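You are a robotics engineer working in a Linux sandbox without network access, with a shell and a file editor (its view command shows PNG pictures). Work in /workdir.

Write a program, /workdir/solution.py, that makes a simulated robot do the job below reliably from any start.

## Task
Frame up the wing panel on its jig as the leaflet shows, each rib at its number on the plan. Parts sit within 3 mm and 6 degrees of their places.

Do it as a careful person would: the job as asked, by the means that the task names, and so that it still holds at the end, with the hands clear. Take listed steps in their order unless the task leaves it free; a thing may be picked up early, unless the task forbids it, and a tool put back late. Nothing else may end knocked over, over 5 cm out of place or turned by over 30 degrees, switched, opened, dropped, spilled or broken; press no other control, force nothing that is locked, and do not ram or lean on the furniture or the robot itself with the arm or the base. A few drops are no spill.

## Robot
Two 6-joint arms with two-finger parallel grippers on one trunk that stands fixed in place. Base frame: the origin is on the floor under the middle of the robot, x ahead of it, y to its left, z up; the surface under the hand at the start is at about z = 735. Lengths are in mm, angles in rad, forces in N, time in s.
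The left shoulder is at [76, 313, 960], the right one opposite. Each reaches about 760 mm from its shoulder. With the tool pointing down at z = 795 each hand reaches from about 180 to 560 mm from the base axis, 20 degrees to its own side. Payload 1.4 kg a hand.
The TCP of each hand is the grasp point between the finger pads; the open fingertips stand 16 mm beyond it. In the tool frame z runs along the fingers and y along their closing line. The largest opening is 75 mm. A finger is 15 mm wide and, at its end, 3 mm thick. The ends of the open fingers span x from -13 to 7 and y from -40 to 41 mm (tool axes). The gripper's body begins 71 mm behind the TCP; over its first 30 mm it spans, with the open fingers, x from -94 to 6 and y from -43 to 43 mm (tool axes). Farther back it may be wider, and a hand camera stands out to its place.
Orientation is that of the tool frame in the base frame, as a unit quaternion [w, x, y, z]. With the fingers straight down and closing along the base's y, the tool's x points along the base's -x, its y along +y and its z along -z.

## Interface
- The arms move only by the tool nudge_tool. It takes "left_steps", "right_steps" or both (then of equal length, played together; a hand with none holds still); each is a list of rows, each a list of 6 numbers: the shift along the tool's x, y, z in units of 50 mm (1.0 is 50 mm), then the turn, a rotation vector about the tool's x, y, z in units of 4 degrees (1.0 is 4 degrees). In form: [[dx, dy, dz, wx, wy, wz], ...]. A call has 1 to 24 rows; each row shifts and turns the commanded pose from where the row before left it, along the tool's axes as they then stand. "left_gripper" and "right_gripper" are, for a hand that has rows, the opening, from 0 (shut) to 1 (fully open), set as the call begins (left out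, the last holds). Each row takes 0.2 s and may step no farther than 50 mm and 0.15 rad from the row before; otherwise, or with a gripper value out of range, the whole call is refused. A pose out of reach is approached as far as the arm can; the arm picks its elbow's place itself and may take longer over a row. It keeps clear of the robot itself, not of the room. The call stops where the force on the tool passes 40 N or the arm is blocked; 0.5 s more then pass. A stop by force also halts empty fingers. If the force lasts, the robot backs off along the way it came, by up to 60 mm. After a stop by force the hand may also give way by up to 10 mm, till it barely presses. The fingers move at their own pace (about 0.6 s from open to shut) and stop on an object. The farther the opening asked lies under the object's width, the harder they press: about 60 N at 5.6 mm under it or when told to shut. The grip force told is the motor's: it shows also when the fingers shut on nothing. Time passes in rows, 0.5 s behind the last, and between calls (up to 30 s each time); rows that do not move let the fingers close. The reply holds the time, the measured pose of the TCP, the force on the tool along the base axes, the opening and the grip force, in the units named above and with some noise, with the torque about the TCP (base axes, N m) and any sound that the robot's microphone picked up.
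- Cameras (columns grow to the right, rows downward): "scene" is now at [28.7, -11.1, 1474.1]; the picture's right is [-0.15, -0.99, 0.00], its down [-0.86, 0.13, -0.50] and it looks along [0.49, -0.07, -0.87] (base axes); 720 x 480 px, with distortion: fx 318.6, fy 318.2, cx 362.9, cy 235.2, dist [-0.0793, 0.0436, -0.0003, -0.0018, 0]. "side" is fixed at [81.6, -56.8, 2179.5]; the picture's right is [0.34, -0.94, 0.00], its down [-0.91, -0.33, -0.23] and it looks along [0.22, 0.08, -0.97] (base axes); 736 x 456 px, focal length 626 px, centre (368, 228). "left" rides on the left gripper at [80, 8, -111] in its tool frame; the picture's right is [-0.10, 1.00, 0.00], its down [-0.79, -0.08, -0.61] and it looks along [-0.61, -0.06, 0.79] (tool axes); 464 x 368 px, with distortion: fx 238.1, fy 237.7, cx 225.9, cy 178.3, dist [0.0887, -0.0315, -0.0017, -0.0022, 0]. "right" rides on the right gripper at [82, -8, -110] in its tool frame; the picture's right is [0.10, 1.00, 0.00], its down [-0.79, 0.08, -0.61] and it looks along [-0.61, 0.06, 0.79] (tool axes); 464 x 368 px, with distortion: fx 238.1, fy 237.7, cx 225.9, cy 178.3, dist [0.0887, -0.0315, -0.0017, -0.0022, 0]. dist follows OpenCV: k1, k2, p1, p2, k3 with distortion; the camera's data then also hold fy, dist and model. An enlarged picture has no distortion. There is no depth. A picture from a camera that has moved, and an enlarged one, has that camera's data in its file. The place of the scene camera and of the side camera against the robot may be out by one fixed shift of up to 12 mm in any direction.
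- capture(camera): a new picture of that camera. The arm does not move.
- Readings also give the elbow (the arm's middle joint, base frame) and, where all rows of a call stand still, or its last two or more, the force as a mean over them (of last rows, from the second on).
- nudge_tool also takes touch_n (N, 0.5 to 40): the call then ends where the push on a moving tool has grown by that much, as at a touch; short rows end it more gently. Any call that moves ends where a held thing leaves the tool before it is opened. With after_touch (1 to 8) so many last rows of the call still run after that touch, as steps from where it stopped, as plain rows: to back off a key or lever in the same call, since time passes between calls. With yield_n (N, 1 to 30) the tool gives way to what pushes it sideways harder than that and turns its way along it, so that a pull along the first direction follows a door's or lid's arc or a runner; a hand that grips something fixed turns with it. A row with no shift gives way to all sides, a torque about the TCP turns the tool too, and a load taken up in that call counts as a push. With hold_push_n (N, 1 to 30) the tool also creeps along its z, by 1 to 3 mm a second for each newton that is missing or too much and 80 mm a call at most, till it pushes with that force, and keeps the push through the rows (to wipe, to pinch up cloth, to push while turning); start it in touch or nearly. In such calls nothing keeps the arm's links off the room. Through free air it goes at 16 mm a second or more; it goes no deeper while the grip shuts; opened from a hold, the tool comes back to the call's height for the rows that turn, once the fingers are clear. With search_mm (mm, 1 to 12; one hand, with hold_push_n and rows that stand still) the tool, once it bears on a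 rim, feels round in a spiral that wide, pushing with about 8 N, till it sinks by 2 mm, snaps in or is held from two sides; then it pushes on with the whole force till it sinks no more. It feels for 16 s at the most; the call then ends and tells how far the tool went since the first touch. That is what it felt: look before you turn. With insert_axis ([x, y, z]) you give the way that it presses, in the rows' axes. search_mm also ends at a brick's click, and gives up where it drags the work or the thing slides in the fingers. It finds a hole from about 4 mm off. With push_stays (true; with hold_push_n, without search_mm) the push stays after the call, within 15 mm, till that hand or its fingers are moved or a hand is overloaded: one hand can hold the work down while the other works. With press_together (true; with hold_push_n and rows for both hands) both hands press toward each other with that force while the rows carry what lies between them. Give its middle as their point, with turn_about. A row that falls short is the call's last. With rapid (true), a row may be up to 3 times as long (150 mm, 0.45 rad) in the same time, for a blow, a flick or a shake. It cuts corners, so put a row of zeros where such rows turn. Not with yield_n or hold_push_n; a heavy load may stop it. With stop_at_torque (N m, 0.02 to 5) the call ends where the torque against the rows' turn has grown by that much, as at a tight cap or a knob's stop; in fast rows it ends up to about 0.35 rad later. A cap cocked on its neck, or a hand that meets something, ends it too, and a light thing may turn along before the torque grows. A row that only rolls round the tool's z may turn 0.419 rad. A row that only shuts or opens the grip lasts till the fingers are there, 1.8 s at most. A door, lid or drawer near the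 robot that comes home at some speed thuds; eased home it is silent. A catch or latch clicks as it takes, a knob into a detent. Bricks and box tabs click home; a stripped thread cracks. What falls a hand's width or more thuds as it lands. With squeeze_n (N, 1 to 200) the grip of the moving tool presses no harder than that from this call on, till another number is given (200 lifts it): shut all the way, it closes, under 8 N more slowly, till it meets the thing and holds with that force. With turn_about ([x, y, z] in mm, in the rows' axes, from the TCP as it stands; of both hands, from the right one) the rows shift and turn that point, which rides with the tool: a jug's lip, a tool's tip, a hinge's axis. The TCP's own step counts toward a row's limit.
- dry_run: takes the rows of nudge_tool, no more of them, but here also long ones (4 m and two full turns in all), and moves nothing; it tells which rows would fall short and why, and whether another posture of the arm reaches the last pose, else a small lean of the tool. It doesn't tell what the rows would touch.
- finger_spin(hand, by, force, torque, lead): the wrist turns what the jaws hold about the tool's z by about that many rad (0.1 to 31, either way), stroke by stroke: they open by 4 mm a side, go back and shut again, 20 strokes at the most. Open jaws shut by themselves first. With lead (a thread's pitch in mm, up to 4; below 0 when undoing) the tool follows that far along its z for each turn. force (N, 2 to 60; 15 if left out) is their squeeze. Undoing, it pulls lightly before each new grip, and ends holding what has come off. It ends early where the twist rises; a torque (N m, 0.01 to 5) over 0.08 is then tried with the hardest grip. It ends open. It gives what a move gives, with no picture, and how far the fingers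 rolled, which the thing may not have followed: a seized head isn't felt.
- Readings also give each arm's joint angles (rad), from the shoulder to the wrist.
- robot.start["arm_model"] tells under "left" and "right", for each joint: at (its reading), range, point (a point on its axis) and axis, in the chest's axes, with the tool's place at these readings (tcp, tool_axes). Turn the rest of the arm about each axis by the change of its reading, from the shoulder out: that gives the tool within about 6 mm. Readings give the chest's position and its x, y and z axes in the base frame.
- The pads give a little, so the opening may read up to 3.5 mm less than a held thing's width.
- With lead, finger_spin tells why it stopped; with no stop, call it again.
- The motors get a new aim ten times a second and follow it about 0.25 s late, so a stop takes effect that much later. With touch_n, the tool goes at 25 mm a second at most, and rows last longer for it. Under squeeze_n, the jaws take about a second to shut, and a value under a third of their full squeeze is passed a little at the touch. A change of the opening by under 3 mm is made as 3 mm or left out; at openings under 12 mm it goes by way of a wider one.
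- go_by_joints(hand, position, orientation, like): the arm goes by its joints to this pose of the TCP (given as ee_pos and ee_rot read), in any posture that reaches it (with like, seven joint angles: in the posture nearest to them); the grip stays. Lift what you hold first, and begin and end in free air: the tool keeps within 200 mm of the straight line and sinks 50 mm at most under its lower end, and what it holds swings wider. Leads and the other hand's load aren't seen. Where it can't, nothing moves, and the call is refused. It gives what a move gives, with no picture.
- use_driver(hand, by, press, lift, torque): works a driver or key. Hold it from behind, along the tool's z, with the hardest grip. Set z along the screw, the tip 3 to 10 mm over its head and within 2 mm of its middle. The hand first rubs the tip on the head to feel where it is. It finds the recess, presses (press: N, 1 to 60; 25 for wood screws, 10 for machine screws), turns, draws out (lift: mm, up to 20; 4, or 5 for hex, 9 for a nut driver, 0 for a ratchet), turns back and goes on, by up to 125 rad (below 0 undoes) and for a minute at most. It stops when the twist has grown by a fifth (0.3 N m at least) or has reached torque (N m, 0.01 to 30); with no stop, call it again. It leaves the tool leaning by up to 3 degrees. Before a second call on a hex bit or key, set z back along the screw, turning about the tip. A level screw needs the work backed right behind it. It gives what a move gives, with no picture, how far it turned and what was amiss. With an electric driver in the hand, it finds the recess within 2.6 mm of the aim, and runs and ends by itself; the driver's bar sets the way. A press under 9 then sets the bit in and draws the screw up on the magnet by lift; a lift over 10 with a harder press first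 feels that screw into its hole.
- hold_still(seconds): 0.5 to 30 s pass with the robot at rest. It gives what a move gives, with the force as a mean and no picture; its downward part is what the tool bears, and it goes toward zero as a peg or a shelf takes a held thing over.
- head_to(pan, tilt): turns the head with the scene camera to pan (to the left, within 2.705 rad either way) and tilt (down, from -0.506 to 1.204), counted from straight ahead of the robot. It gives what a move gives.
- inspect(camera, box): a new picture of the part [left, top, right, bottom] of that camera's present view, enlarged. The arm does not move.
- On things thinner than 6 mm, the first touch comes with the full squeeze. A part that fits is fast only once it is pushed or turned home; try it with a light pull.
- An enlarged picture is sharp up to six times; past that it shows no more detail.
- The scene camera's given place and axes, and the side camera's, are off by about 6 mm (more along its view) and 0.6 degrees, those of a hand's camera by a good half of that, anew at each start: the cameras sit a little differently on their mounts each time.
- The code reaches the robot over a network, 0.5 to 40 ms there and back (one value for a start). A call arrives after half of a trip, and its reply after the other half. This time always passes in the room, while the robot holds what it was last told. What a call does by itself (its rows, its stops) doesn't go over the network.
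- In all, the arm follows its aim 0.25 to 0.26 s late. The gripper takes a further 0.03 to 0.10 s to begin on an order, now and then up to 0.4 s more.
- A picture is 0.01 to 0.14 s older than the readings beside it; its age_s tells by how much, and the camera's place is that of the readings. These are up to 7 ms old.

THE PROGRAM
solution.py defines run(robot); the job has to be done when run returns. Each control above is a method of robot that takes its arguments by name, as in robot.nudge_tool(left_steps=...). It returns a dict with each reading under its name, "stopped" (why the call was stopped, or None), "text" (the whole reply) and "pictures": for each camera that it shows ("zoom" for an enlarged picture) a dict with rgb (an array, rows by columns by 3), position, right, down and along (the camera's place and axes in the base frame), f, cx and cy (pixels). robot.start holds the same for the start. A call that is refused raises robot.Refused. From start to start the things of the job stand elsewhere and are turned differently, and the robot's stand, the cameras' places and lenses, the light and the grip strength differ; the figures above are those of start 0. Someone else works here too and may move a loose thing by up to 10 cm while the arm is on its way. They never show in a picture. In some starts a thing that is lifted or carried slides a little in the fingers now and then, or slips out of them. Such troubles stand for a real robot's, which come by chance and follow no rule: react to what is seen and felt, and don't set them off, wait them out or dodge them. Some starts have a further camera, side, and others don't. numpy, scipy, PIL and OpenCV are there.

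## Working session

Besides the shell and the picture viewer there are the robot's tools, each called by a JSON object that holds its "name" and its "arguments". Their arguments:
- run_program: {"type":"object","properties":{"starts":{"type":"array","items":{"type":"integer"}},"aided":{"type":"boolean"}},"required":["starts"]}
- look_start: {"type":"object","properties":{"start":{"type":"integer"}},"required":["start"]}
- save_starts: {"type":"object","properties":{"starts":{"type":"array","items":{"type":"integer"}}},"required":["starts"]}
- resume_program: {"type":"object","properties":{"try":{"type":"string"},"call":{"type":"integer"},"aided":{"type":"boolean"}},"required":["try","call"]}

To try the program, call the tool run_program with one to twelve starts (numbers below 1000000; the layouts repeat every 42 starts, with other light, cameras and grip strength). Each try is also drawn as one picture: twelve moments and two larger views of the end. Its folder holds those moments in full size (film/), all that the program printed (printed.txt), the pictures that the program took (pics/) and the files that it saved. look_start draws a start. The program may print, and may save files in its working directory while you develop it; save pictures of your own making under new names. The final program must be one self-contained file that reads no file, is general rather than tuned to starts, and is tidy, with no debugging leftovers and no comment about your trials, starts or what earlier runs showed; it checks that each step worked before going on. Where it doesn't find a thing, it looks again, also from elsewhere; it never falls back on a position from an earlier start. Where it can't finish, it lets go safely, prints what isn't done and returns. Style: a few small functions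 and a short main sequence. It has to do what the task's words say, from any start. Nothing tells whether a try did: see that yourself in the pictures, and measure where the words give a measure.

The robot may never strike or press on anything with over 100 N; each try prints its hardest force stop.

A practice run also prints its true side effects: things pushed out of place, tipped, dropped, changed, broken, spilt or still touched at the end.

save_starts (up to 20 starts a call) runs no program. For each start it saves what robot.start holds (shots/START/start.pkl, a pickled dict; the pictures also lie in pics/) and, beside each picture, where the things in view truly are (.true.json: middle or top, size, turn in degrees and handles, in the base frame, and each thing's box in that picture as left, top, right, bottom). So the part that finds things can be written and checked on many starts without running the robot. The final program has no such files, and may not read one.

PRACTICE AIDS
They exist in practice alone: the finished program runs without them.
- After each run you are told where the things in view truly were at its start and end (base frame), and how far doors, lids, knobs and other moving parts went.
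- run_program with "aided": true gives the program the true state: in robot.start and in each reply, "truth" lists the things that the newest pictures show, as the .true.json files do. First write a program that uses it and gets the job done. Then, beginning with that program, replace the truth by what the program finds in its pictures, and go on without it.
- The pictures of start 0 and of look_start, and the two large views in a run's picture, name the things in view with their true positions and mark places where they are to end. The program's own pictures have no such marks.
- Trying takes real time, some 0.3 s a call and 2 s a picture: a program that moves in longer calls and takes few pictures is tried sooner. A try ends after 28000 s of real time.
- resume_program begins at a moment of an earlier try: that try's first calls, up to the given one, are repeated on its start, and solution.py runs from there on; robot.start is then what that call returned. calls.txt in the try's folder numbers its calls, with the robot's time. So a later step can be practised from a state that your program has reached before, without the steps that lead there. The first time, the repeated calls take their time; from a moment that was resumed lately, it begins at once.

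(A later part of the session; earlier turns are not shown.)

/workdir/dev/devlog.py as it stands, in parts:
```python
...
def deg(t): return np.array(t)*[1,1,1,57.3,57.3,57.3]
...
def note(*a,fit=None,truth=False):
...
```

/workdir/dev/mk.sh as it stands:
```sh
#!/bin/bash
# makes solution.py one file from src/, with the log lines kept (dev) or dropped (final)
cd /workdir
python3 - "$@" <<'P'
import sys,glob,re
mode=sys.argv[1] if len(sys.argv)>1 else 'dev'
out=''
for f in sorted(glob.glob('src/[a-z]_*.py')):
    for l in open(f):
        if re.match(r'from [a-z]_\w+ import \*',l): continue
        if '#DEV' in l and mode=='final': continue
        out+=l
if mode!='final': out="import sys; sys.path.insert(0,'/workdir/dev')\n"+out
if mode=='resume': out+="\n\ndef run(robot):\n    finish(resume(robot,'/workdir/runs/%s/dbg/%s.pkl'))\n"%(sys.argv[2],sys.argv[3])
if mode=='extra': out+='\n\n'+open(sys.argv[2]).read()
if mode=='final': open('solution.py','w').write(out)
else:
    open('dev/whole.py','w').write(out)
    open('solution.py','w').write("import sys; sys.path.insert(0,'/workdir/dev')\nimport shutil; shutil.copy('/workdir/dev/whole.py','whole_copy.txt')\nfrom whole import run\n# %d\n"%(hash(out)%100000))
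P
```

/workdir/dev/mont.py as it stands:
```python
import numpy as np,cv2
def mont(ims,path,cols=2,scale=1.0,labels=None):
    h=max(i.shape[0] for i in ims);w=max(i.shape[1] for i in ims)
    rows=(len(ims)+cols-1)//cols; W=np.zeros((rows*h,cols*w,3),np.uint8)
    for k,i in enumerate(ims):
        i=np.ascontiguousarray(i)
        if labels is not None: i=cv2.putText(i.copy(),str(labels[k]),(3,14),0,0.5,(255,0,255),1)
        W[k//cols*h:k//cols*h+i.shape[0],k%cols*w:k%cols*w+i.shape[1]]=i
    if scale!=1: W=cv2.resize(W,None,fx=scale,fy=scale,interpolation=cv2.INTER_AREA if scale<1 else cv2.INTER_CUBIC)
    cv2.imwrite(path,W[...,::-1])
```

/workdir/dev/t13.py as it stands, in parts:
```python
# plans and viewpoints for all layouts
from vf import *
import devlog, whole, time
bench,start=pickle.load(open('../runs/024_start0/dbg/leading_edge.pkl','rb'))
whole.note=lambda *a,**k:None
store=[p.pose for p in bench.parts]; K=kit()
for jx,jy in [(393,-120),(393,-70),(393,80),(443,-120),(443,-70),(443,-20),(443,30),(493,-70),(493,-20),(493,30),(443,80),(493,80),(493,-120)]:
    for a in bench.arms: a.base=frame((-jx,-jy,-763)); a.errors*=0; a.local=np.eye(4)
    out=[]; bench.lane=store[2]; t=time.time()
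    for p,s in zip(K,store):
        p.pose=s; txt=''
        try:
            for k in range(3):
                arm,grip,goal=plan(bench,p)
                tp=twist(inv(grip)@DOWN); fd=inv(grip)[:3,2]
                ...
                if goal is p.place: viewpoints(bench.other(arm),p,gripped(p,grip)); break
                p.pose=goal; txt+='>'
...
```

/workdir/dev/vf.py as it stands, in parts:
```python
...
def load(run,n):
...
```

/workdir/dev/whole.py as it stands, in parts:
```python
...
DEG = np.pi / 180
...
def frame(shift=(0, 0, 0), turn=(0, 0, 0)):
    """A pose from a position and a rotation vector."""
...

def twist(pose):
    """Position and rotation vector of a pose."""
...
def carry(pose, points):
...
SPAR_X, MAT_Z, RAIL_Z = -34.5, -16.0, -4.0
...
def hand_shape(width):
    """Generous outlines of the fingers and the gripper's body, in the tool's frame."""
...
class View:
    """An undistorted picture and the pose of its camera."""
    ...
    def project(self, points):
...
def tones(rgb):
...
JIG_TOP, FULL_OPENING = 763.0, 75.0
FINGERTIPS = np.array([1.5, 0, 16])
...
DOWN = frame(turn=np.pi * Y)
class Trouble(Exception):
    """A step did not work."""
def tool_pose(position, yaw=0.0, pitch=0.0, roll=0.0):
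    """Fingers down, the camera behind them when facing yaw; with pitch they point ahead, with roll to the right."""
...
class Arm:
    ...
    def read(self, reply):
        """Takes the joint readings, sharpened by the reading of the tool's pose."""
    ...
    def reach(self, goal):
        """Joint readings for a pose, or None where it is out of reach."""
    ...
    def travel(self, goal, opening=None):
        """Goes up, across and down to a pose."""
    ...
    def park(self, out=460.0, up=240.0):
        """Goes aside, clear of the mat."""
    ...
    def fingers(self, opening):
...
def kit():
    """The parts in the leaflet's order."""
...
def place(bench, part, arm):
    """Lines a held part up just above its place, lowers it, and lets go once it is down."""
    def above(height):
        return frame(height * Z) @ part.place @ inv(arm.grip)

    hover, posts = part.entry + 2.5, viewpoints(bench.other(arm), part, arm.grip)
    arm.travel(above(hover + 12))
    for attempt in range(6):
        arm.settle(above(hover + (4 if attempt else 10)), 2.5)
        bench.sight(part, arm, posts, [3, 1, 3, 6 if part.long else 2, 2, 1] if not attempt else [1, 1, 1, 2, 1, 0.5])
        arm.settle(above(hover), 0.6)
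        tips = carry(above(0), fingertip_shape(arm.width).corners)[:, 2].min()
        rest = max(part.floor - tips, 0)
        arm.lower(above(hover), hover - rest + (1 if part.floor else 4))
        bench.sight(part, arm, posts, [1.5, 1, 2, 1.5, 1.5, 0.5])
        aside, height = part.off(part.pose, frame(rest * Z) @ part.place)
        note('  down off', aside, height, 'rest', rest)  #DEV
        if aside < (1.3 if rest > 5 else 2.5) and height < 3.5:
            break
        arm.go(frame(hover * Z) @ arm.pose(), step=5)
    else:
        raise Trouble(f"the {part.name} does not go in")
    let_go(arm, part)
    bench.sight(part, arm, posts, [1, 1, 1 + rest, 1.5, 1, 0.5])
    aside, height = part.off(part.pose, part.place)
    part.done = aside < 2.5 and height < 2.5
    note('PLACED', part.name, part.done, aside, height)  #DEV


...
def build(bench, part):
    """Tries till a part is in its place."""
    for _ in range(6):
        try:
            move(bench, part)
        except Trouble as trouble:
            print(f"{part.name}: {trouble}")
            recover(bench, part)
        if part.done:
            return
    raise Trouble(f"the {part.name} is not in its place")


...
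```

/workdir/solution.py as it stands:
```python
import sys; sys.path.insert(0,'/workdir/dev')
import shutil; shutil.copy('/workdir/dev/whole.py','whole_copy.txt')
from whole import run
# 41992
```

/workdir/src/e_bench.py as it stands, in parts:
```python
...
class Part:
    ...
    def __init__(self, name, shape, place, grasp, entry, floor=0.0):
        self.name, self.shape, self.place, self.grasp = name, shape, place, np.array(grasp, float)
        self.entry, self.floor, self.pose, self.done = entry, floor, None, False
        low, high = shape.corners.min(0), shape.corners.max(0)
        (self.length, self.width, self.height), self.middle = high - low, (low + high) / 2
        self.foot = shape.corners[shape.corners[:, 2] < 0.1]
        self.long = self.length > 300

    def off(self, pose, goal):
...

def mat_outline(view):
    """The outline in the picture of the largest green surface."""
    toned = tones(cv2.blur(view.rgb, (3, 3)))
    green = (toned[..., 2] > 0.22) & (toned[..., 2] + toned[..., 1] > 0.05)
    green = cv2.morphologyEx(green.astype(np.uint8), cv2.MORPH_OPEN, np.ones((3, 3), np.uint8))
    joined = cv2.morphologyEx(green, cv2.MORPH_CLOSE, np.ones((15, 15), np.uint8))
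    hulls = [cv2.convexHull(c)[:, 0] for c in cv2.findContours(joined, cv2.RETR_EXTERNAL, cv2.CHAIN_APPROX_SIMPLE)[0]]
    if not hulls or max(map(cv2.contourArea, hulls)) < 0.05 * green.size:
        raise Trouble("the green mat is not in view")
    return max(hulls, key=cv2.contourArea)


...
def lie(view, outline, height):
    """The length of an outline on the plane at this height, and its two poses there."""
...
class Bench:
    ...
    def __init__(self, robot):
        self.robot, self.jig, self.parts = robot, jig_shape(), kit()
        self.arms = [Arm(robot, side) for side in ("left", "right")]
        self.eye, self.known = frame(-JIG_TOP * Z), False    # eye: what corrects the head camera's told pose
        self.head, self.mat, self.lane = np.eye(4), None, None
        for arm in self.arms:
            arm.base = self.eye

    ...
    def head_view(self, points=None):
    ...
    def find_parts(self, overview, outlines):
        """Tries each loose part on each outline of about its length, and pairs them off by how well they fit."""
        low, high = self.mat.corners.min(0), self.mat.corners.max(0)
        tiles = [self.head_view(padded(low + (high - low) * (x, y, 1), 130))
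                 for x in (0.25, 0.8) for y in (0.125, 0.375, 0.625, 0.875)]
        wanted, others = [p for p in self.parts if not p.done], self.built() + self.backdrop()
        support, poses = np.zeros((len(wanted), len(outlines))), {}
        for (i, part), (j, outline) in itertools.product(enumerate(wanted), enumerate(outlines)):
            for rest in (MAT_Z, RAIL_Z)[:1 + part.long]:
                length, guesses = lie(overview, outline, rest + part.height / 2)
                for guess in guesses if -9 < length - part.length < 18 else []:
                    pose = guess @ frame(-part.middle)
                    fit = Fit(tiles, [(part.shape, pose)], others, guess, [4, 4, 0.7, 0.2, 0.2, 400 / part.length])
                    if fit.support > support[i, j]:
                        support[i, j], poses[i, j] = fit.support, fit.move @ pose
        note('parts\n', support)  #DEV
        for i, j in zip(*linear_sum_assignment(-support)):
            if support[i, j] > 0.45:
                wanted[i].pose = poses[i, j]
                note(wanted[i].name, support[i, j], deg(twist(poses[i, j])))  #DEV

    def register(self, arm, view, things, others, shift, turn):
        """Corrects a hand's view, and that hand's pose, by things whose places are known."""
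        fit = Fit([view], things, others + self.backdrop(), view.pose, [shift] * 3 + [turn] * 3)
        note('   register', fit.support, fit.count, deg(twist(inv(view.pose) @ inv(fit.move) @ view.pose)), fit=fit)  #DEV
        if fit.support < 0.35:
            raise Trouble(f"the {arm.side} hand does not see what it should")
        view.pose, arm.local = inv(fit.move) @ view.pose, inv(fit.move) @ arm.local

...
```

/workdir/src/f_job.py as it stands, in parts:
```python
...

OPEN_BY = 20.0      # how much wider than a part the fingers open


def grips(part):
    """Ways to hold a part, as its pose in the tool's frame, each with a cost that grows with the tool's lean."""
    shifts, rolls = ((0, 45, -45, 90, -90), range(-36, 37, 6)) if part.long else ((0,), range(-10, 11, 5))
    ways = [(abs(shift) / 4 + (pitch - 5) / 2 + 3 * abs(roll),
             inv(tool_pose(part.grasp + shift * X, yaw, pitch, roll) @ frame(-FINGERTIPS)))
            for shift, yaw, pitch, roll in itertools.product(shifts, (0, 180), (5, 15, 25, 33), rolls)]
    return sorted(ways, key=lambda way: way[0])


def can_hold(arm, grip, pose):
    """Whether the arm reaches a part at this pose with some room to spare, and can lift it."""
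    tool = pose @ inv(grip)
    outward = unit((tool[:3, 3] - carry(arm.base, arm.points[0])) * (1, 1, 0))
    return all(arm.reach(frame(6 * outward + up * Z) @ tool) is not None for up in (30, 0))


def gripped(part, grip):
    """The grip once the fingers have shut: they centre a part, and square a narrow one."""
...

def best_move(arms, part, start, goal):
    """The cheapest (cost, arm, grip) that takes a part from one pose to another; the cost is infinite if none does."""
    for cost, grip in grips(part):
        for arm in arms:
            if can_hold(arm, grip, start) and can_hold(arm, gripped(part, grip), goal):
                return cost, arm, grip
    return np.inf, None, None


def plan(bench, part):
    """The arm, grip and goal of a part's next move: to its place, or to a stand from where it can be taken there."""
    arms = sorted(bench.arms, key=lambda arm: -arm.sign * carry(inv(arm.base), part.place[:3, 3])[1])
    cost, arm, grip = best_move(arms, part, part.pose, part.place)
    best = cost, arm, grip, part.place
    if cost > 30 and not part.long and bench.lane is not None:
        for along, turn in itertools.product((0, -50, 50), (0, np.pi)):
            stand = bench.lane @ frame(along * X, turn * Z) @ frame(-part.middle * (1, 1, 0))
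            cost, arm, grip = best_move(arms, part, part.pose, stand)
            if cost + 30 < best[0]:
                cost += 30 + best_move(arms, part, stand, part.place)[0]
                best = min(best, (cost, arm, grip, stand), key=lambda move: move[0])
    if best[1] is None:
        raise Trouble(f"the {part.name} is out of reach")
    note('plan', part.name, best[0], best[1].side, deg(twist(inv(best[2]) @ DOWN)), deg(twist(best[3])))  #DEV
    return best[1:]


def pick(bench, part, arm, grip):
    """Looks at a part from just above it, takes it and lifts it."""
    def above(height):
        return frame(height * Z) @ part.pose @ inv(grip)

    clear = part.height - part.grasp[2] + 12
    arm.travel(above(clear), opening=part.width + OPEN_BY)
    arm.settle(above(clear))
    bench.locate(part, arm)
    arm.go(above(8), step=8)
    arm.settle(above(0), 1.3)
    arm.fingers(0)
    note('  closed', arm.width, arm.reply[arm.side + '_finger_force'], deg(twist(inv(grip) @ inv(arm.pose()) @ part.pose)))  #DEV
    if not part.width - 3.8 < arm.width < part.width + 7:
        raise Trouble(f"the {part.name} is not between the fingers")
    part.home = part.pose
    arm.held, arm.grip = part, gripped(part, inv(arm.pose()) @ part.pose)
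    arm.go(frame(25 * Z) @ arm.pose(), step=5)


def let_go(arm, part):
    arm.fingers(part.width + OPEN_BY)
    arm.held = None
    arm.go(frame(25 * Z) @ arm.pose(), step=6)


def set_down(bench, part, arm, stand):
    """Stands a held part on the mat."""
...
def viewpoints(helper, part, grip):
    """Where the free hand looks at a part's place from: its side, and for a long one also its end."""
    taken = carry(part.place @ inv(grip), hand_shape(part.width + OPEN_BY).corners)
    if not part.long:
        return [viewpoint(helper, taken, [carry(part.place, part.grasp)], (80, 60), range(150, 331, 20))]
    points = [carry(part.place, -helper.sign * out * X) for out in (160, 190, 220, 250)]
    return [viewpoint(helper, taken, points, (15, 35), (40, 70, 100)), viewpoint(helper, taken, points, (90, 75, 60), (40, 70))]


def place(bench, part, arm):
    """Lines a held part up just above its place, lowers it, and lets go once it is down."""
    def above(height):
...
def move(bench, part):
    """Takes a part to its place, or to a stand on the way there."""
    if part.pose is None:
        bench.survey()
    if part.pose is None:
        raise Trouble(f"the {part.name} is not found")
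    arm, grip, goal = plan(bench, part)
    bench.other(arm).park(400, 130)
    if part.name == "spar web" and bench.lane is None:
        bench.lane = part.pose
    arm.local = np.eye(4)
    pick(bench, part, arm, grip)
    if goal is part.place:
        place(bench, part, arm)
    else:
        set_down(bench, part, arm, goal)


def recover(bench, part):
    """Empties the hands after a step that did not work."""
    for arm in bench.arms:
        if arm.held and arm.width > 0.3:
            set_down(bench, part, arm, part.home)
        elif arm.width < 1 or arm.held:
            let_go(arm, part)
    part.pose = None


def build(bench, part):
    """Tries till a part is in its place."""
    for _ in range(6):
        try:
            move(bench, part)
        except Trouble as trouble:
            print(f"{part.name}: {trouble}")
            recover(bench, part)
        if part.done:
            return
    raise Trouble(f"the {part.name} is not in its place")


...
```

View /workdir/runs/025_start0/film.png

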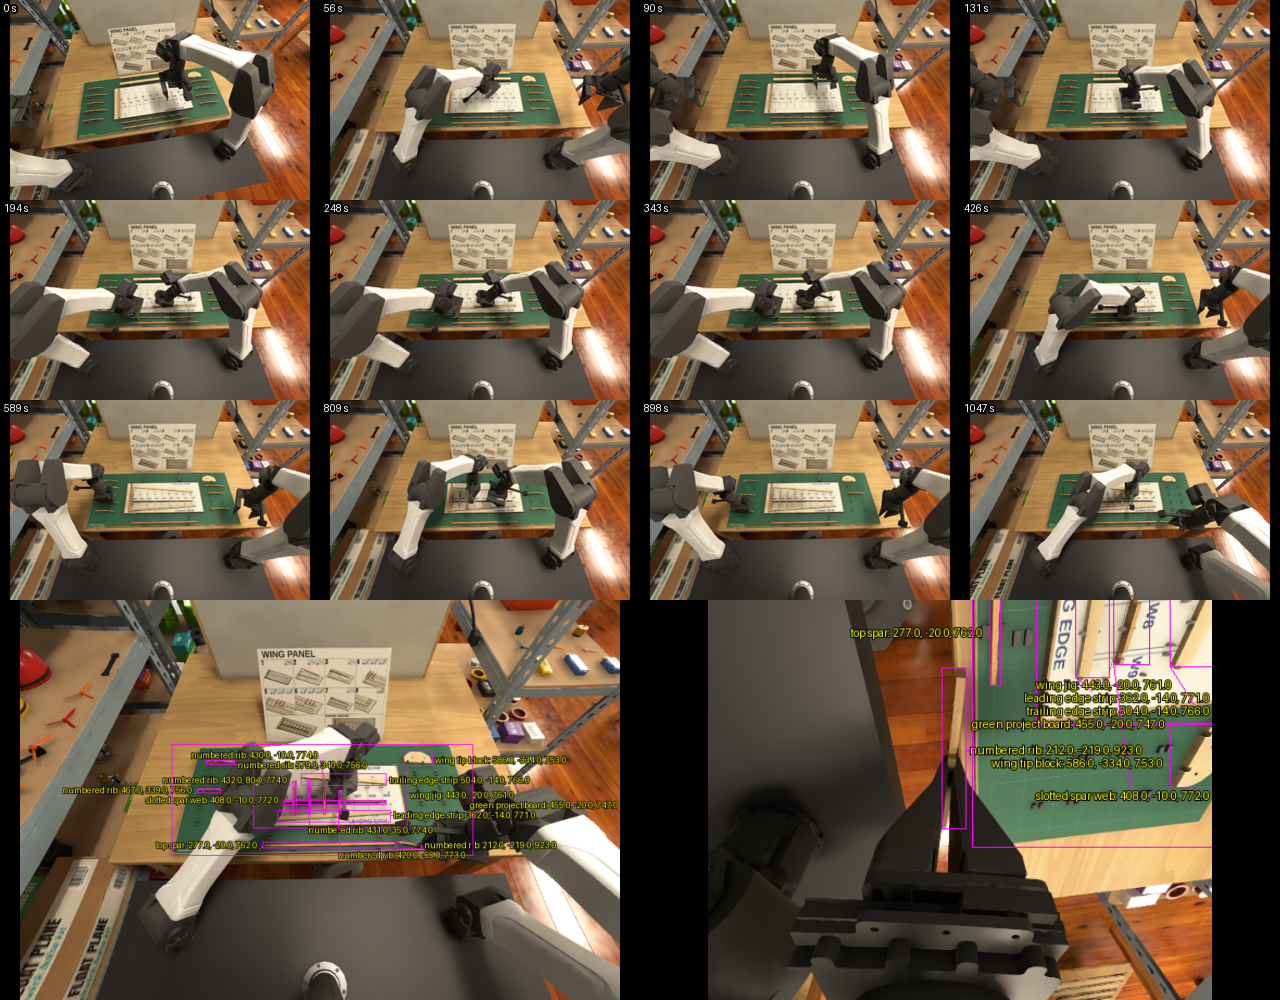

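```bash
cd /workdir/runs/025_start0; grep -n "locate\|plan\|closed" printed.txt | cut -c1-170 | head -40; ls pics | wc -l; cat ../../dev/vf.py
```

```text
2:plan leading edge 68.00 right [   7.46   -4.4    15.54  -49.12   26.26 -165.82] [-80.     5.8    0.     0.     0.   -87.19] 
5:  locate 0.86 123 [-0.58 -0.22 -0.01  0.09  0.02 -0.16] doubt [1.66 0.11 0.28 0.2  0.09 0.08] [f2]
7:  closed 7.80 60.20 [-1.09 -0.87 -1.34 -0.25 -0.05 -0.18] 
85:plan trailing edge 32.00 right [   7.46   -1.49   12.16  -50.58    8.95 -170.75] [ 60.86   5.8    0.    -0.    -0.   -96.04] 
88:  locate 0.89 119 [ 0.49 -0.14  0.12  0.03  0.01 -0.04] doubt [1.61 0.07 0.23 0.2  0.09 0.05] [f48]
90:  closed 20.30 59.50 [-0.26 -0.18  2.27 -0.15 -0.06  0.08] 
112:plan spar web 0.00 left [-13.9    0.    20.07   0.    -5.     0.  ] [-34.5    9.9    0.     0.     0.   -90.01] 
115:  locate 0.86 241 [0.63 0.   0.01 0.01 0.01 0.07] doubt [0.29 0.06 0.28 0.18 0.1  0.05] [f62]
117:  closed 2.70 60.00 [ 0.2   0.18 -1.    0.26  0.17  0.07] 
139:plan rib W1 30.00 right [ 13.9    0.    31.67   7.85  -0.   179.84] [-133.36   36.85  -16.3     0.4    -0.49  -90.05] 
142:  locate 0.76 138 [0.63 0.07 0.05 0.17 0.01 0.02] doubt [0.66 0.06 0.3  0.17 0.1  0.09] [f76]
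144:  closed 2.70 59.00 [ 0.33 -0.87 -1.01 -0.08 -0.19 -0.04] 
147:plan rib W1 0.00 left [14.1   0.   31.67  0.   -5.    0.  ] [-34.5 190.    0.    0.    0.    0. ] 
150:  locate 0.86 172 [ 2.97  0.12  0.21  0.05 -0.04 -0.15] doubt [0.17 0.05 0.28 0.17 0.1  0.07] [f78]
152:  closed 2.70 60.00 [ 0.75 -0.99 -0.01  0.21  0.04 -0.01] 
171:plan rib W2 0.00 left [14.1   0.   30.77  0.   -5.    0.  ] [-34.5 145.    0.    0.    0.    0. ] 
174:  locate 0.85 165 [-0.07 -0.06  0.16  0.12 -0.03  0.04] doubt [0.15 0.05 0.28 0.17 0.1  0.07] [f89]
176:  closed 2.70 59.80 [-0.11 -0.6  -0.12  0.11  0.06 -0.05] 
195:plan rib W3 5.00 right [ 11.31   0.    29.64   0.   -15.     0.  ] [-34.5 100.    0.    0.    0.    0. ] 
198:  locate 0.87 166 [-0.19  0.21  0.04  0.19 -0.02  0.14] doubt [0.2  0.06 0.28 0.18 0.1  0.08] [f100]
200:  closed 2.70 59.70 [-0.82  0.04 -1.15  0.16 -0.01  0.03] 
252:plan rib W4 0.00 left [14.1   0.   28.97  0.   -5.    0.  ] [-34.5  55.    0.    0.    0.    0. ] 
255:  locate 0.90 186 [-0.22 -0.03  0.17 -0.04 -0.02 -0.03] doubt [0.16 0.05 0.27 0.19 0.1  0.07] [f123]
257:  closed 2.70 59.80 [ 0.83  1.14  0.07  0.16 -0.07  0.05] 
279:plan rib W5 0.00 right [14.1   0.   28.07  0.   -5.    0.  ] [-34.5  10.    0.    0.    0.    0. ] 
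282:  locate 0.87 153 [-0.07  0.01  0.12  0.09 -0.04  0.07] doubt [0.19 0.07 0.28 0.18 0.1  0.1 ] [f134]
284:  closed 2.70 60.40 [-0.55  0.85 -1.27 -0.25 -0.04  0.29] 
306:plan rib W6 5.00 left [ 11.31   0.    26.94   0.   -15.     0.  ] [-34.5 -35.    0.    0.    0.    0. ] 
309:  locate 0.89 154 [-0.12 -0.02  0.23  0.07 -0.03 -0.08] doubt [0.19 0.05 0.27 0.18 0.1  0.09] [f145]
311:  closed 2.70 60.10 [-3.71  0.47  0.06  0.11  0.03  0.16] 
384:plan rib W7 0.00 right [14.1   0.   26.27  0.   -5.    0.  ] [-34.5 -80.    0.    0.    0.    0. ] 
387:  locate 0.89 150 [-0.03  0.01  0.1   0.09 -0.02  0.06] doubt [0.19 0.06 0.28 0.18 0.1  0.11] [f168]
389:  closed 2.70 60.20 [-0.27  1.24  1.65  0.17  0.03  0.06] 
230
"""vf.py RUN n n n ... : refit and draw"""
import sys,pickle,glob
sys.path.insert(0,'/workdir/dev')
from whole import *
from devlog import overlay
from mont import mont
def load(run,n):
    d=glob.glob('/workdir/runs/%s*'%run)[0]
    vs,things,others,pivot,spread=pickle.load(open('%s/dbg/f%s.pkl'%(d,n),'rb'))
    views=[View(dict(rgb=rgb,f=f,cx=c[0]+.5,cy=c[1]+.5),pose) for rgb,pose,f,c in vs]
    return views,things,others,pivot,spread
if __name__=='__main__':
    ims=[];lab=[]; s=1.0; cols=3
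    for n in sys.argv[2:]:
        if n[0]=='s': s=float(n[1:]); continue
        if n[0]=='c': cols=int(n[1:]); continue
        raw=n[0]=='r'; a=load(sys.argv[1],n.lstrip('r'))
        if raw: o=[cv2.resize((255*(v.rgb/255)**.8).astype(np.uint8),None,fx=s,fy=s,interpolation=cv2.INTER_CUBIC) for v in a[0]]
        else:
            f=Fit(*a); print(n,'%.2f'%f.support,f.count,deg(twist(inv(a[3])@f.move@a[3]))); o=overlay(f,s)
        ims+=o; lab+=[n]*len(o)
    mont(ims,'/workdir/pics/m.png',min(cols,len(ims)),labels=lab)
```

```bash
cd /workdir/dev; python3 vf.py 025 r76 r168 r2 r48 s1.5 c2
```

```text
(no output)
```

View /workdir/pics/m.png

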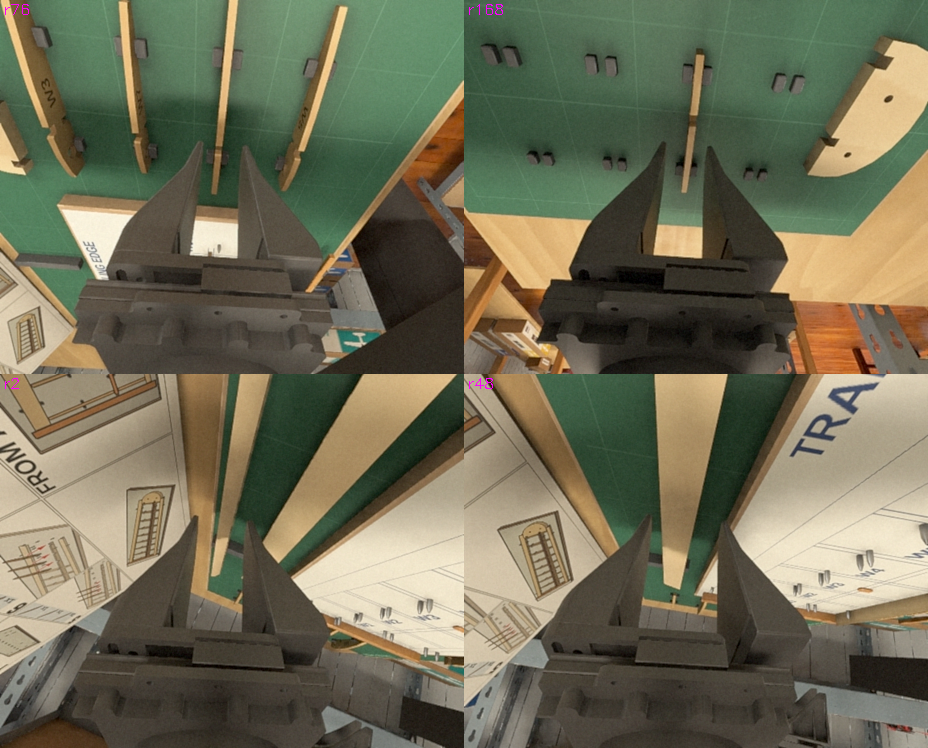

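```bash
cd /workdir; python3 - <<'E'
import re
p='src/e_bench.py'; s=open(p).read()
s=s.replace('''def mat_outline(view):
    """The outline in the picture of the largest green surface."""
    toned = tones(cv2.blur(view.rgb, (3, 3)))
    green = (toned[..., 2] > 0.22) & (toned[..., 2] + toned[..., 1] > 0.05)
    green = cv2.morphologyEx(green.astype(np.uint8), cv2.MORPH_OPEN, np.ones((3, 3), np.uint8))
''','''def greenness(view):
    toned = tones(cv2.blur(view.rgb, (3, 3)))
    return ((toned[..., 2] > 0.22) & (toned[..., 2] + toned[..., 1] > 0.05)).astype(np.uint8)


def mat_outline(view):
    """The outline in the picture of the largest green surface."""
    green = cv2.morphologyEx(greenness(view), cv2.MORPH_OPEN, np.ones((3, 3), np.uint8))
''')
s=s.replace("self.head, self.mat, self.lane = np.eye(4), None, None","self.head, self.mat = np.eye(4), None")
s=s.replace('''        self.long = self.length > 300
''','''        self.long, self.reversible = self.length > 300, name == "top spar"
''')
s=s.replace('''                length, guesses = lie(overview, outline, rest + part.height / 2)
''','''                length, guesses = lie(overview, outline, rest + part.height / 2)
                guesses = [guess for guess in guesses if not part.reversible or guess[:3, 0] @ part.place[:3, 0] > 0]
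''')
s=s.replace('''    def register(self, arm,''','''    def stands(self, part):
        """Poses on free mat for a part, with room for the fingers; those between the arms come first."""
        for arm in self.arms:
            arm.park()
        view = self.head_view(self.mat.corners)
        free = np.pad(greenness(view), 1)
        half = part.length / 2 + 8, part.width / 2 + 18
        room = np.mgrid[-half[0]:half[0]:2, -half[1]:half[1]:2, 0:1].reshape(3, -1).T
        spots = np.mgrid[220:520:4, -400:401:20, 0:1].reshape(3, -1).T
        spots = carry(self.arms[0].base, spots[np.argsort(norm(spots - (300, 0, 0), axis=1))]) * (1, 1, 0) + MAT_Z * Z
        taken = []
        for spot, yaw in itertools.product(spots, (90, 0)):
            u, v = np.clip(np.round(view.project(carry(frame(spot, yaw * DEG * Z), room))) + 1, 0, view.size + 1).astype(int).T
            if free[v, u].all() and all(norm(spot - other) > 50 for other in taken):
                taken.append(spot)
                for flip in (0, 180):
                    yield frame(spot, (yaw + flip) * DEG * Z) @ frame(-part.middle * (1, 1, 0))

    def register(self, arm,''')
open(p,'w').write(s)

p='src/f_job.py'; s=open(p).read()
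a=s.index('def grips(part)'); b=s.index('def can_hold')
s=s[:a]+'''def grips(part, rough):
    """Ways to hold a part, as its pose in the tool's frame, each with a cost that grows with the tool's lean.

    Rough ones are only good for fetching it.
    """
    shifts, skews, rolls = (0,), (0,), range(-20, 21, 5)
    if part.long:
        shifts, rolls = (0, 45, -45, 90, -90), range(-36, 37, 6)
    elif part.width > 30:
        skews, rolls = (0, 20, -20, 30, -30) if rough else (0,), (0,)
    ways = []
    for shift, skew, yaw, pitch, roll in itertools.product(shifts, skews, (0, 180), (5, 15, 25, 33), rolls):
        tips = part.grasp + shift * X - part.width / 4 * abs(np.sin(roll * DEG)) * Z
        ways.append((abs(shift) / 4 + abs(skew) + (pitch - 5) / 2 + 3 * abs(roll),
                     inv(tool_pose(tips, yaw + skew, pitch, roll) @ frame(-FINGERTIPS))))
    return sorted(ways, key=lambda way: way[0])


'''+s[b:]
a=s.index('def best_move'); b=s.index('def pick(')
s=s[:a]+'''def best_move(arms, part, start, goal):
    """The cheapest (cost, arm, grip) that takes a part from one pose to another; the cost is infinite if none does."""
    for cost, grip in grips(part, rough=goal is not part.place):
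        for arm in arms:
            if can_hold(arm, grip, start) and can_hold(arm, gripped(part, grip), goal):
                return cost, arm, grip
    return np.inf, None, None


def plan(bench, part):
    """The arm, grip and goal of a part's next move: to its place, or to a stand from where it can be taken there."""
    arms = sorted(bench.arms, key=lambda arm: -arm.sign * carry(inv(arm.base), part.place[:3, 3])[1])
    best = *best_move(arms, part, part.pose, part.place), part.place
    if best[0] > 30 and not part.long:
        for stand in itertools.islice(bench.stands(part), 8):
            onward = 30 + best_move(arms, part, stand, part.place)[0]
            if onward < best[0]:
                cost, arm, grip = best_move(arms, part, part.pose, stand)
                best = min(best, (cost + onward, arm, grip, stand), key=lambda move: move[0])
    if best[1] is None:
        raise Trouble(f"the {part.name} is out of reach")
    note('plan', part.name, best[0], best[1].side, deg(twist(inv(best[2]) @ DOWN)), deg(twist(best[3])))  #DEV
    return best[1:]


'''+s[b:]
s=s.replace('''    if part.name == "spar web" and bench.lane is None:
        bench.lane = part.pose
''','')
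s=s.replace("if not part.width - 3.8 < arm.width < part.width + 7:","if not part.width - 3.8 < arm.width < 1.2 * part.width + 6:")
s=s.replace("arm.travel(above(clear), opening=part.width + OPEN_BY)","arm.travel(above(clear), opening=part.opening)")
s=s.replace("arm.fingers(part.width + OPEN_BY)","arm.fingers(part.opening)")
s=s.replace("hand_shape(part.width + OPEN_BY)","hand_shape(part.opening)")
s=s.replace('''OPEN_BY = 20.0      # how much wider than a part the fingers open


''','''
''')
s=s.replace('''            set_down(bench, part, arm, part.home)
''','''            stands = [] if part.long else itertools.islice(bench.stands(part), 16)
            set_down(bench, part, arm, next((stand for stand in stands if can_hold(arm, arm.grip, stand)), part.home))
''')
s=s.replace('''            build(bench, part)
    for arm''','''            try:
                build(bench, part)
            except Trouble as trouble:
                print(trouble)
    for arm''')
open(p,'w').write(s)
p='src/e_bench.py'; s=open(p).read()
s=s.replace('''name == "top spar"
''','''name == "top spar"
        self.opening = min(1.2 * self.width + 19, FULL_OPENING)
''')
open(p,'w').write(s)
E
dev/mk.sh; ls runs/025_start0/pics | head -40; python3 -c "
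import json;print(json.load(open('/workdir/runs/025_start0/pics/'+sorted(__import__('os').listdir('/workdir/runs/025_start0/pics'))[0])))"; ls runs/025_start0/film
```

```text
087_zoom.json
087_zoom.png
098_zoom.json
098_zoom.png
100_zoom.json
100_zoom.png
103_zoom.json
103_zoom.png
112_zoom.json
112_zoom.png
113_zoom.json
113_zoom.png
116_zoom.json
116_zoom.png
120_zoom.json
120_zoom.png
121_zoom.json
121_zoom.png
123_zoom.json
123_zoom.png
131_zoom.json
131_zoom.png
132_zoom.json
132_zoom.png
135_zoom.json
135_zoom.png
139_zoom.json
139_zoom.png
140_zoom.json
140_zoom.png
142_zoom.json
142_zoom.png
149_zoom.json
149_zoom.png
150_zoom.json
150_zoom.png
152_zoom.json
152_zoom.png
157_zoom.json
157_zoom.png
{'position': [609.1, -138.2, 861.0], 'right': [-0.9083, -0.0591, -0.4142], 'down': [-0.4085, 0.3386, 0.8476], 'along': [0.0901, 0.9391, -0.3316], 'f': 250.6, 'cx': 224.8, 'cy': 180.7, 'age_s': 0.035}
00_0s.png
01_56s.png
02_90s.png
03_131s.png
04_194s.png
05_248s.png
06_343s.png
07_426s.png
08_589s.png
09_809s.png
10_898s.png
11_1047s.png
```

```bash
cd /workdir/dev; cat > t15.py <<'E'
from vf import *
import devlog, whole, time
bench,start=pickle.load(open('../runs/024_start0/dbg/leading_edge.pkl','rb'))
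whole.note=lambda *a,**k:None
im=cv2.imread('../runs/025_start0/film/08_589s.png')[...,::-1]; print(im.shape)
s=start['pictures']['scene']; print({k:v for k,v in s.items() if k!='rgb'})
K=np.array([[s['f'],0,s['cx']],[0,s['f'],s['cy']],[0,0,1]])
if im.shape[1]!=720: im=cv2.resize(im,(720,480))
im=cv2.undistort(np.ascontiguousarray(im),K,np.array(s['dist']))
view=View(dict(rgb=im,f=s['f'],cx=s['cx'],cy=s['cy']),bench.eye@bench.head)
bench.head_view=lambda p:view
for a in bench.arms: a.park=lambda *a:None
out=cv2.resize(im,None,fx=2,fy=2)
for part in (kit()[3],kit()[-1]):
    t=time.time(); S=list(itertools.islice(bench.stands(part),8)); print(time.time()-t)
    for p in S[::2]:
        print(deg(twist(p@frame(part.middle))))
        cv2.polylines(out,[cv2.convexHull(np.round(view.project(carry(p,part.shape.corners))*2).astype(np.int32))],True,(255,0,0) if part.width<10 else (0,0,255))
g=cv2.resize(greenness(view)*255,None,fx=2,fy=2)
cv2.imwrite('../pics/m.png',np.r_[out[300:700,250:1200,::-1],np.dstack([g]*3)[300:700,250:1200]])
E
python3 t15.py
```

```text
(400, 640, 3)
{'position': array([  28.7,  -11.1, 1474.1]), 'right': array([-0.15, -0.99,  0.  ]), 'down': array([-0.86,  0.13, -0.5 ]), 'along': array([ 0.49, -0.07, -0.87]), 'f': 318.6, 'cx': 362.9, 'cy': 235.2, 'fy': 318.2, 'dist': array([-0.08,  0.04, -0.  , -0.  ,  0.  ]), 'model': 'radial', 'age_s': 0.033}
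1.4071168899536133
[-133.15  257.29   -3.7     0.      0.     90.01]
[-130.36 -242.84   -3.7     0.      0.     90.01]
[-132.05  317.28   -3.7     0.      0.     90.01]
[-143.46 -302.61   -3.7     0.      0.     90.01]
2.3514113426208496
```

View /workdir/pics/m.png

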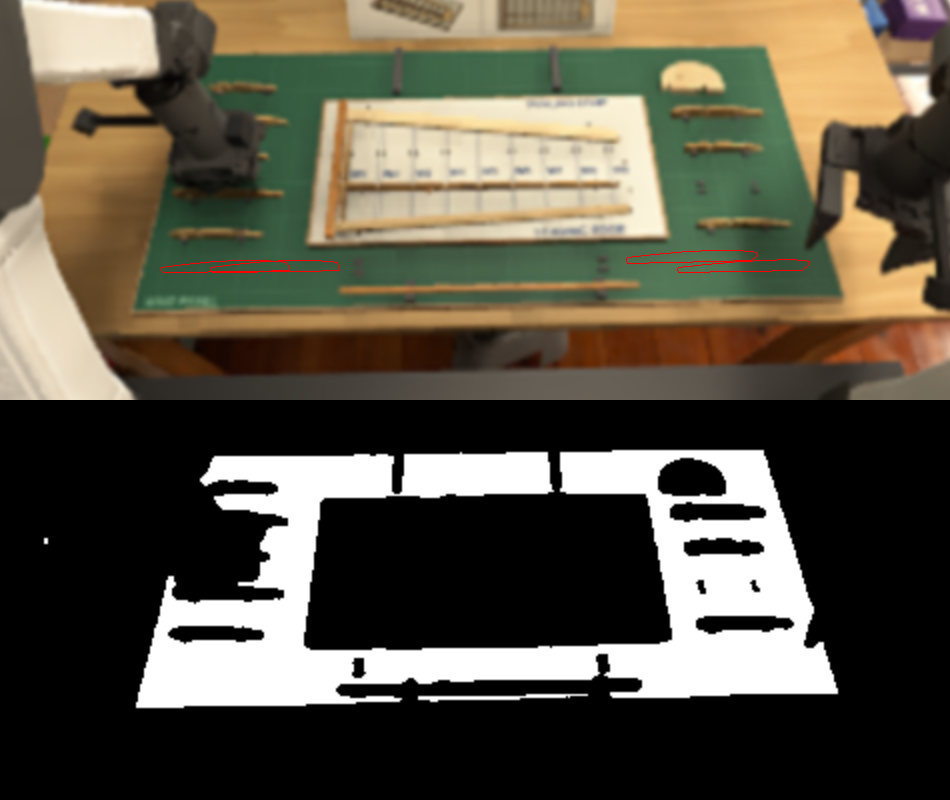

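```bash
cd /workdir; python3 - <<'E'
p='src/e_bench.py'; s=open(p).read()
a=s.index('        free = np.pad(greenness(view), 1)'); b=s.index('    def register(self, arm,')
s=s[:a]+'''        cells = np.dstack(np.mgrid[180:700:2, -560:560:2, 0:1][..., 0])
        spots = carry(self.arms[0].base, cells) * (1, 1, 0) + MAT_Z * Z
        free = cv2.remap(greenness(view), view.project(spots).astype(np.float32), None, cv2.INTER_NEAREST)
        room = cv2.erode(2 * cv2.distanceTransform(free, cv2.DIST_L2, 5), np.ones((1, int(part.length - part.width) // 2)))
        room -= part.width / 2
        cost = np.where(room > 12, norm(cells - (300, 0, 0), axis=2) - 20 * np.minimum(room, 22), np.inf)
        while cost.min() < np.inf:
            spot = spots[np.unravel_index(cost.argmin(), cost.shape)]
            cost[norm(spots - spot, axis=2) < 50] = np.inf
            for yaw in (90, -90):
                yield frame(spot, yaw * DEG * Z) @ frame(-part.middle * (1, 1, 0))

'''+s[b:]
open(p,'w').write(s)
E
dev/mk.sh; cd dev; sed -i 's/im=cv2.resize(im,(720,480))/im=cv2.copyMakeBorder(cv2.resize(im,(720,450)),15,15,0,0,0)/' t15.py; python3 t15.py
python3 - <<'E'
s=open('t13.py').read()
s=s.replace("out=[]; bench.lane=store[2]; t=time.time()","out=[]; t=time.time(); bench.stands=lambda p:(frame((-135-15*(p.width>30),y-jy,-16),yaw*DEG*Z)@frame(-p.middle*(1,1,0)) for y in (0,50,-50) for yaw in (90,-90))")
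s=s.replace("store=[p.pose for p in bench.parts]; K=kit()","store=[p.pose for p in bench.parts]; K=kit(); store[12]=store[12]@frame(turn=np.pi*Z)")
s=s.replace("(443,80),(493,80),(493,-120)]","(493,80),(493,-120)]")
open('t13.py','w').write(s)
E
python3 t13.py
```

```text
(400, 640, 3)
{'position': array([  28.7,  -11.1, 1474.1]), 'right': array([-0.15, -0.99,  0.  ]), 'down': array([-0.86,  0.13, -0.5 ]), 'along': array([ 0.49, -0.07, -0.87]), 'f': 318.6, 'cx': 362.9, 'cy': 235.2, 'fy': 318.2, 'dist': array([-0.08,  0.04, -0.  , -0.  ,  0.  ]), 'model': 'radial', 'age_s': 0.033}
0.21648550033569336
[-123.83    3.08   -3.7     0.      0.     90.01]
[-120.91   53.03   -3.7     0.      0.     90.01]
[-124.97  267.15   -3.7     0.      0.     90.01]
[140.38  12.22  -3.7    0.     0.    90.01]
0.18621444702148438
[-128.86  273.22   -9.97    0.      0.     90.01]
[-128.8  -266.87   -9.97    0.      0.     90.01]
[-125.94  323.17   -9.97    0.      0.     90.01]
[-125.72 -316.94   -9.97    0.      0.     90.01]
393 -120 r33/0 r5/0 l5/0 r5/0 l5/0 r5/0 l5/0 r5/0 l25/0 r5/0 l5/0>r5/0 l5/0>r5/0 l5/0 r5/0 12s
393 -70 r33/6 r15/0 l5/0 r15/0 l5/0 r5/0 l5/0 r5/0 l15/0 r5/0 l5/0>r5/0 l5/0>r5/0 l5/0 r5/0 14s
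393 80 l25/6 l5/0 l5/0 r5/0>l5/0 l5/0 r5/0>l5/0 l5/0 r5/0 l5/0 r5/0 l5/0 l5/0 l5/0 r5/0 11s
443 -120 r5/18 r25/6 r5/0 r15/0 l5/0 r5/0 l15/0 r5/0 l5/0>r5/0 r5/0 l5/0>r5/0 l5/5>r5/0 r5/0 r21/13>r5/0 21s
443 -70 r25/18 r33/6 l5/0 r25/0 l5/0 r5/0 l5/0 r5/0 l25/0 r5/0 l5/0>r5/0 l5/5>r5/0 l5/0 r23/9>r5/0 15s
443 -20 r25/18 r33/6 l5/0 r5/0>l5/0 l5/0 r15/0 l5/0 r5/0 l15/0 r5/0 l33/0 l25/0>r5/0 l5/0 r5/2>r5/0 16s
443 30 l33/18 l33/6 l5/0 r5/0>l5/0 l5/0 r33/0 l5/0 r5/0 l5/0 r5/0 l25/0 l25/0>r5/0 l5/0 r14/5>r5/0 10s
493 -70 r25/30 r25/18 r5/0 r5/0>l5/0 l5/0 r25/0 l15/0 r5/0 l33/0 r5/0 l5/0>r5/0 l5/15>r5/0 r5/0 !s out of reach 19s
493 -20 r25/30 r33/18 l5/0 r5/0>l5/0 l5/0 r25/0 l5/0 r15/0 l25/0 r5/0 l5/0>r5/0 l5/15>r5/0 l5/0 !s out of reach 20s
493 30 l33/30 l33/18 l5/0 r5/0>l5/0 l5/0 r5/0>l5/0 l5/5 r25/0 l15/0 r5/0 l33/0 l5/15>r5/0 l5/0 r28/18>r5/0 21s
493 80 l33/24 l25/18 l5/0 r5/0>l5/0 l5/0 r5/0>l5/0 l5/5 r33/0 l5/0 r15/0 l25/0 l15/15>r5/0 l5/0 r28/18>r5/0 22s
493 -120 r5/30 r15/18 r5/0 r25/0 l15/0 r25/0 l25/0 r5/0 l5/0>r5/0 r5/0 l5/0>r5/0 l5/15>r5/0 r5/0 !s out of reach 21s
```

```bash
cd /workdir; python3 - <<'E'
p='src/f_job.py'; s=open(p).read()
s=s.replace('''    shifts, skews, rolls = (0,), (0,), range(-20, 21, 5)
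    if part.long:
        shifts, rolls = (0, 45, -45, 90, -90), range(-36, 37, 6)
    elif part.width > 30:
        skews, rolls = (0, 20, -20, 30, -30) if rough else (0,), (0,)
''','''    shifts, skews, pitches, rolls = (0,), (0,), (5, 15, 25, 33), (0,)
    if part.long:
        shifts, rolls = (0, 45, -45, 90, -90), range(-36, 37, 6)
    elif part.width < 10:
        rolls = range(-20, 21, 5)
    elif rough:
        skews, pitches = (0, 20, -20, 30, -30), (5, 15, 25, 33, 42)
''').replace("(0, 180), (5, 15, 25, 33), rolls)","(0, 180), pitches, rolls)")
open(p,'w').write(s)
E
dev/mk.sh; cd dev; sed 's/for p,s in zip(K,store):/for p,s in list(zip(K,store))[-1:]:/' t13.py > t13b.py; python3 t13b.py
```

```text
393 -120 r5/0 0s
393 -70 r5/0 0s
393 80 r5/0 0s
443 -120 r21/13>r5/0 2s
443 -70 r23/9>r5/0 1s
443 -20 r5/2>r5/0 1s
443 30 r14/5>r5/0 1s
493 -70 !s out of reach 2s
493 -20 r35/24>r5/0 2s
493 30 r28/18>r5/0 2s
493 80 r39/17>r5/0 3s
493 -120 !s out of reach 1s
```

```bash
cd /workdir/dev; cat > t16.py <<'E'
from vf import *
import devlog, whole, time
bench,start=pickle.load(open('../runs/024_start0/dbg/leading_edge.pkl','rb'))
store=[p.pose for p in bench.parts]; K=kit()
a=bench.arms[1]; a.base=frame((0,0,-763)); a.errors*=0; a.local=np.eye(4)
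print(deg(twist(store[-1])))
for y in (-334,-384,-434):
  for yaw in (86,66,56,46,-94,-74,-64,-54):
    row=[]
    for pitch in (5,15,25,33,42,50):
        x=500
        while x<800 and a.reach(tool_pose((x,y,-8.5),yaw,pitch)@frame(-FINGERTIPS)) is not None: x+=4
        row.append(x-4)
    print(y,yaw,row)
E
python3 t16.py
```

```text
[ 119.52 -312.25  -16.1    -0.11   -0.16   86.08]
-334 86 [584, 584, 584, 580, 568, 560]
-334 66 [576, 592, 608, 616, 624, 632]
-334 56 [572, 596, 620, 636, 652, 668]
-334 46 [572, 600, 628, 652, 676, 696]
-334 -94 [584, 584, 584, 576, 568, 556]
-334 -74 [576, 592, 608, 616, 624, 628]
-334 -64 [576, 596, 616, 632, 648, 660]
-334 -54 [572, 600, 628, 648, 672, 692]
-384 86 [580, 576, 572, 560, 548, 496]
-384 66 [572, 584, 596, 600, 608, 608]
-384 56 [572, 588, 608, 620, 636, 644]
-384 46 [568, 592, 620, 640, 660, 676]
-384 -94 [576, 584, 584, 580, 576, 572]
-384 -74 [572, 588, 608, 620, 632, 640]
-384 -64 [568, 592, 620, 636, 656, 672]
-384 -54 [564, 596, 628, 652, 676, 696]
-434 86 [572, 564, 552, 540, 496, 496]
-434 66 [564, 572, 580, 580, 580, 576]
-434 56 [560, 576, 592, 600, 612, 616]
-434 46 [556, 580, 604, 620, 640, 656]
-434 -94 [564, 572, 580, 580, 580, 580]
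-434 -74 [556, 580, 604, 620, 632, 648]
-434 -64 [552, 584, 612, 636, 656, 676]
-434 -54 [552, 588, 624, 648, 676, 700]
```

```bash
cd /workdir; python3 - <<'E'
p='src/f_job.py'; s=open(p).read()
s=s.replace('''        for stand in itertools.islice(bench.stands(part), 8):
            onward''','''        for count, stand in zip(range(40), bench.stands(part)):
            if count > 5 and best[1] is not None:
                break
            onward''')
open(p,'w').write(s)
s=open('dev/t13.py').read()
s=s.replace("for y in (0,50,-50)","for y in (0,50,-50,-250,250,-300)")
open('dev/t13.py','w').write(s)
E
dev/mk.sh; cd dev; sed 's/for p,s in zip(K,store):/for p,s in list(zip(K,store))[-1:]:/' t13.py > t13b.py; python3 t13b.py
```

```text
393 -120 r5/0 0s
393 -70 r5/0 0s
393 80 r5/0 0s
443 -120 r21/13>r5/0 3s
443 -70 r23/9>r5/0 1s
443 -20 r5/2>r5/0 1s
443 30 r14/5>r5/0 1s
493 -70 r35/24>r5/0 2s
493 -20 r35/24>r5/0 2s
493 30 r28/18>r5/0 2s
493 80 r39/17>r5/0 3s
493 -120 r35/24>r5/0 2s
```

```bash
cd /workdir; sed -i 's/    for _ in range(6):/    for _ in range(4):/; s/    for attempt in range(6):/    for attempt in range(4):/' src/f_job.py; dev/mk.sh; python3 -c "import sys; sys.path.insert(0,'dev'); import whole"; python3 -m pyflakes dev/whole.py 2>/dev/null | head
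```

```text
(no output)
```

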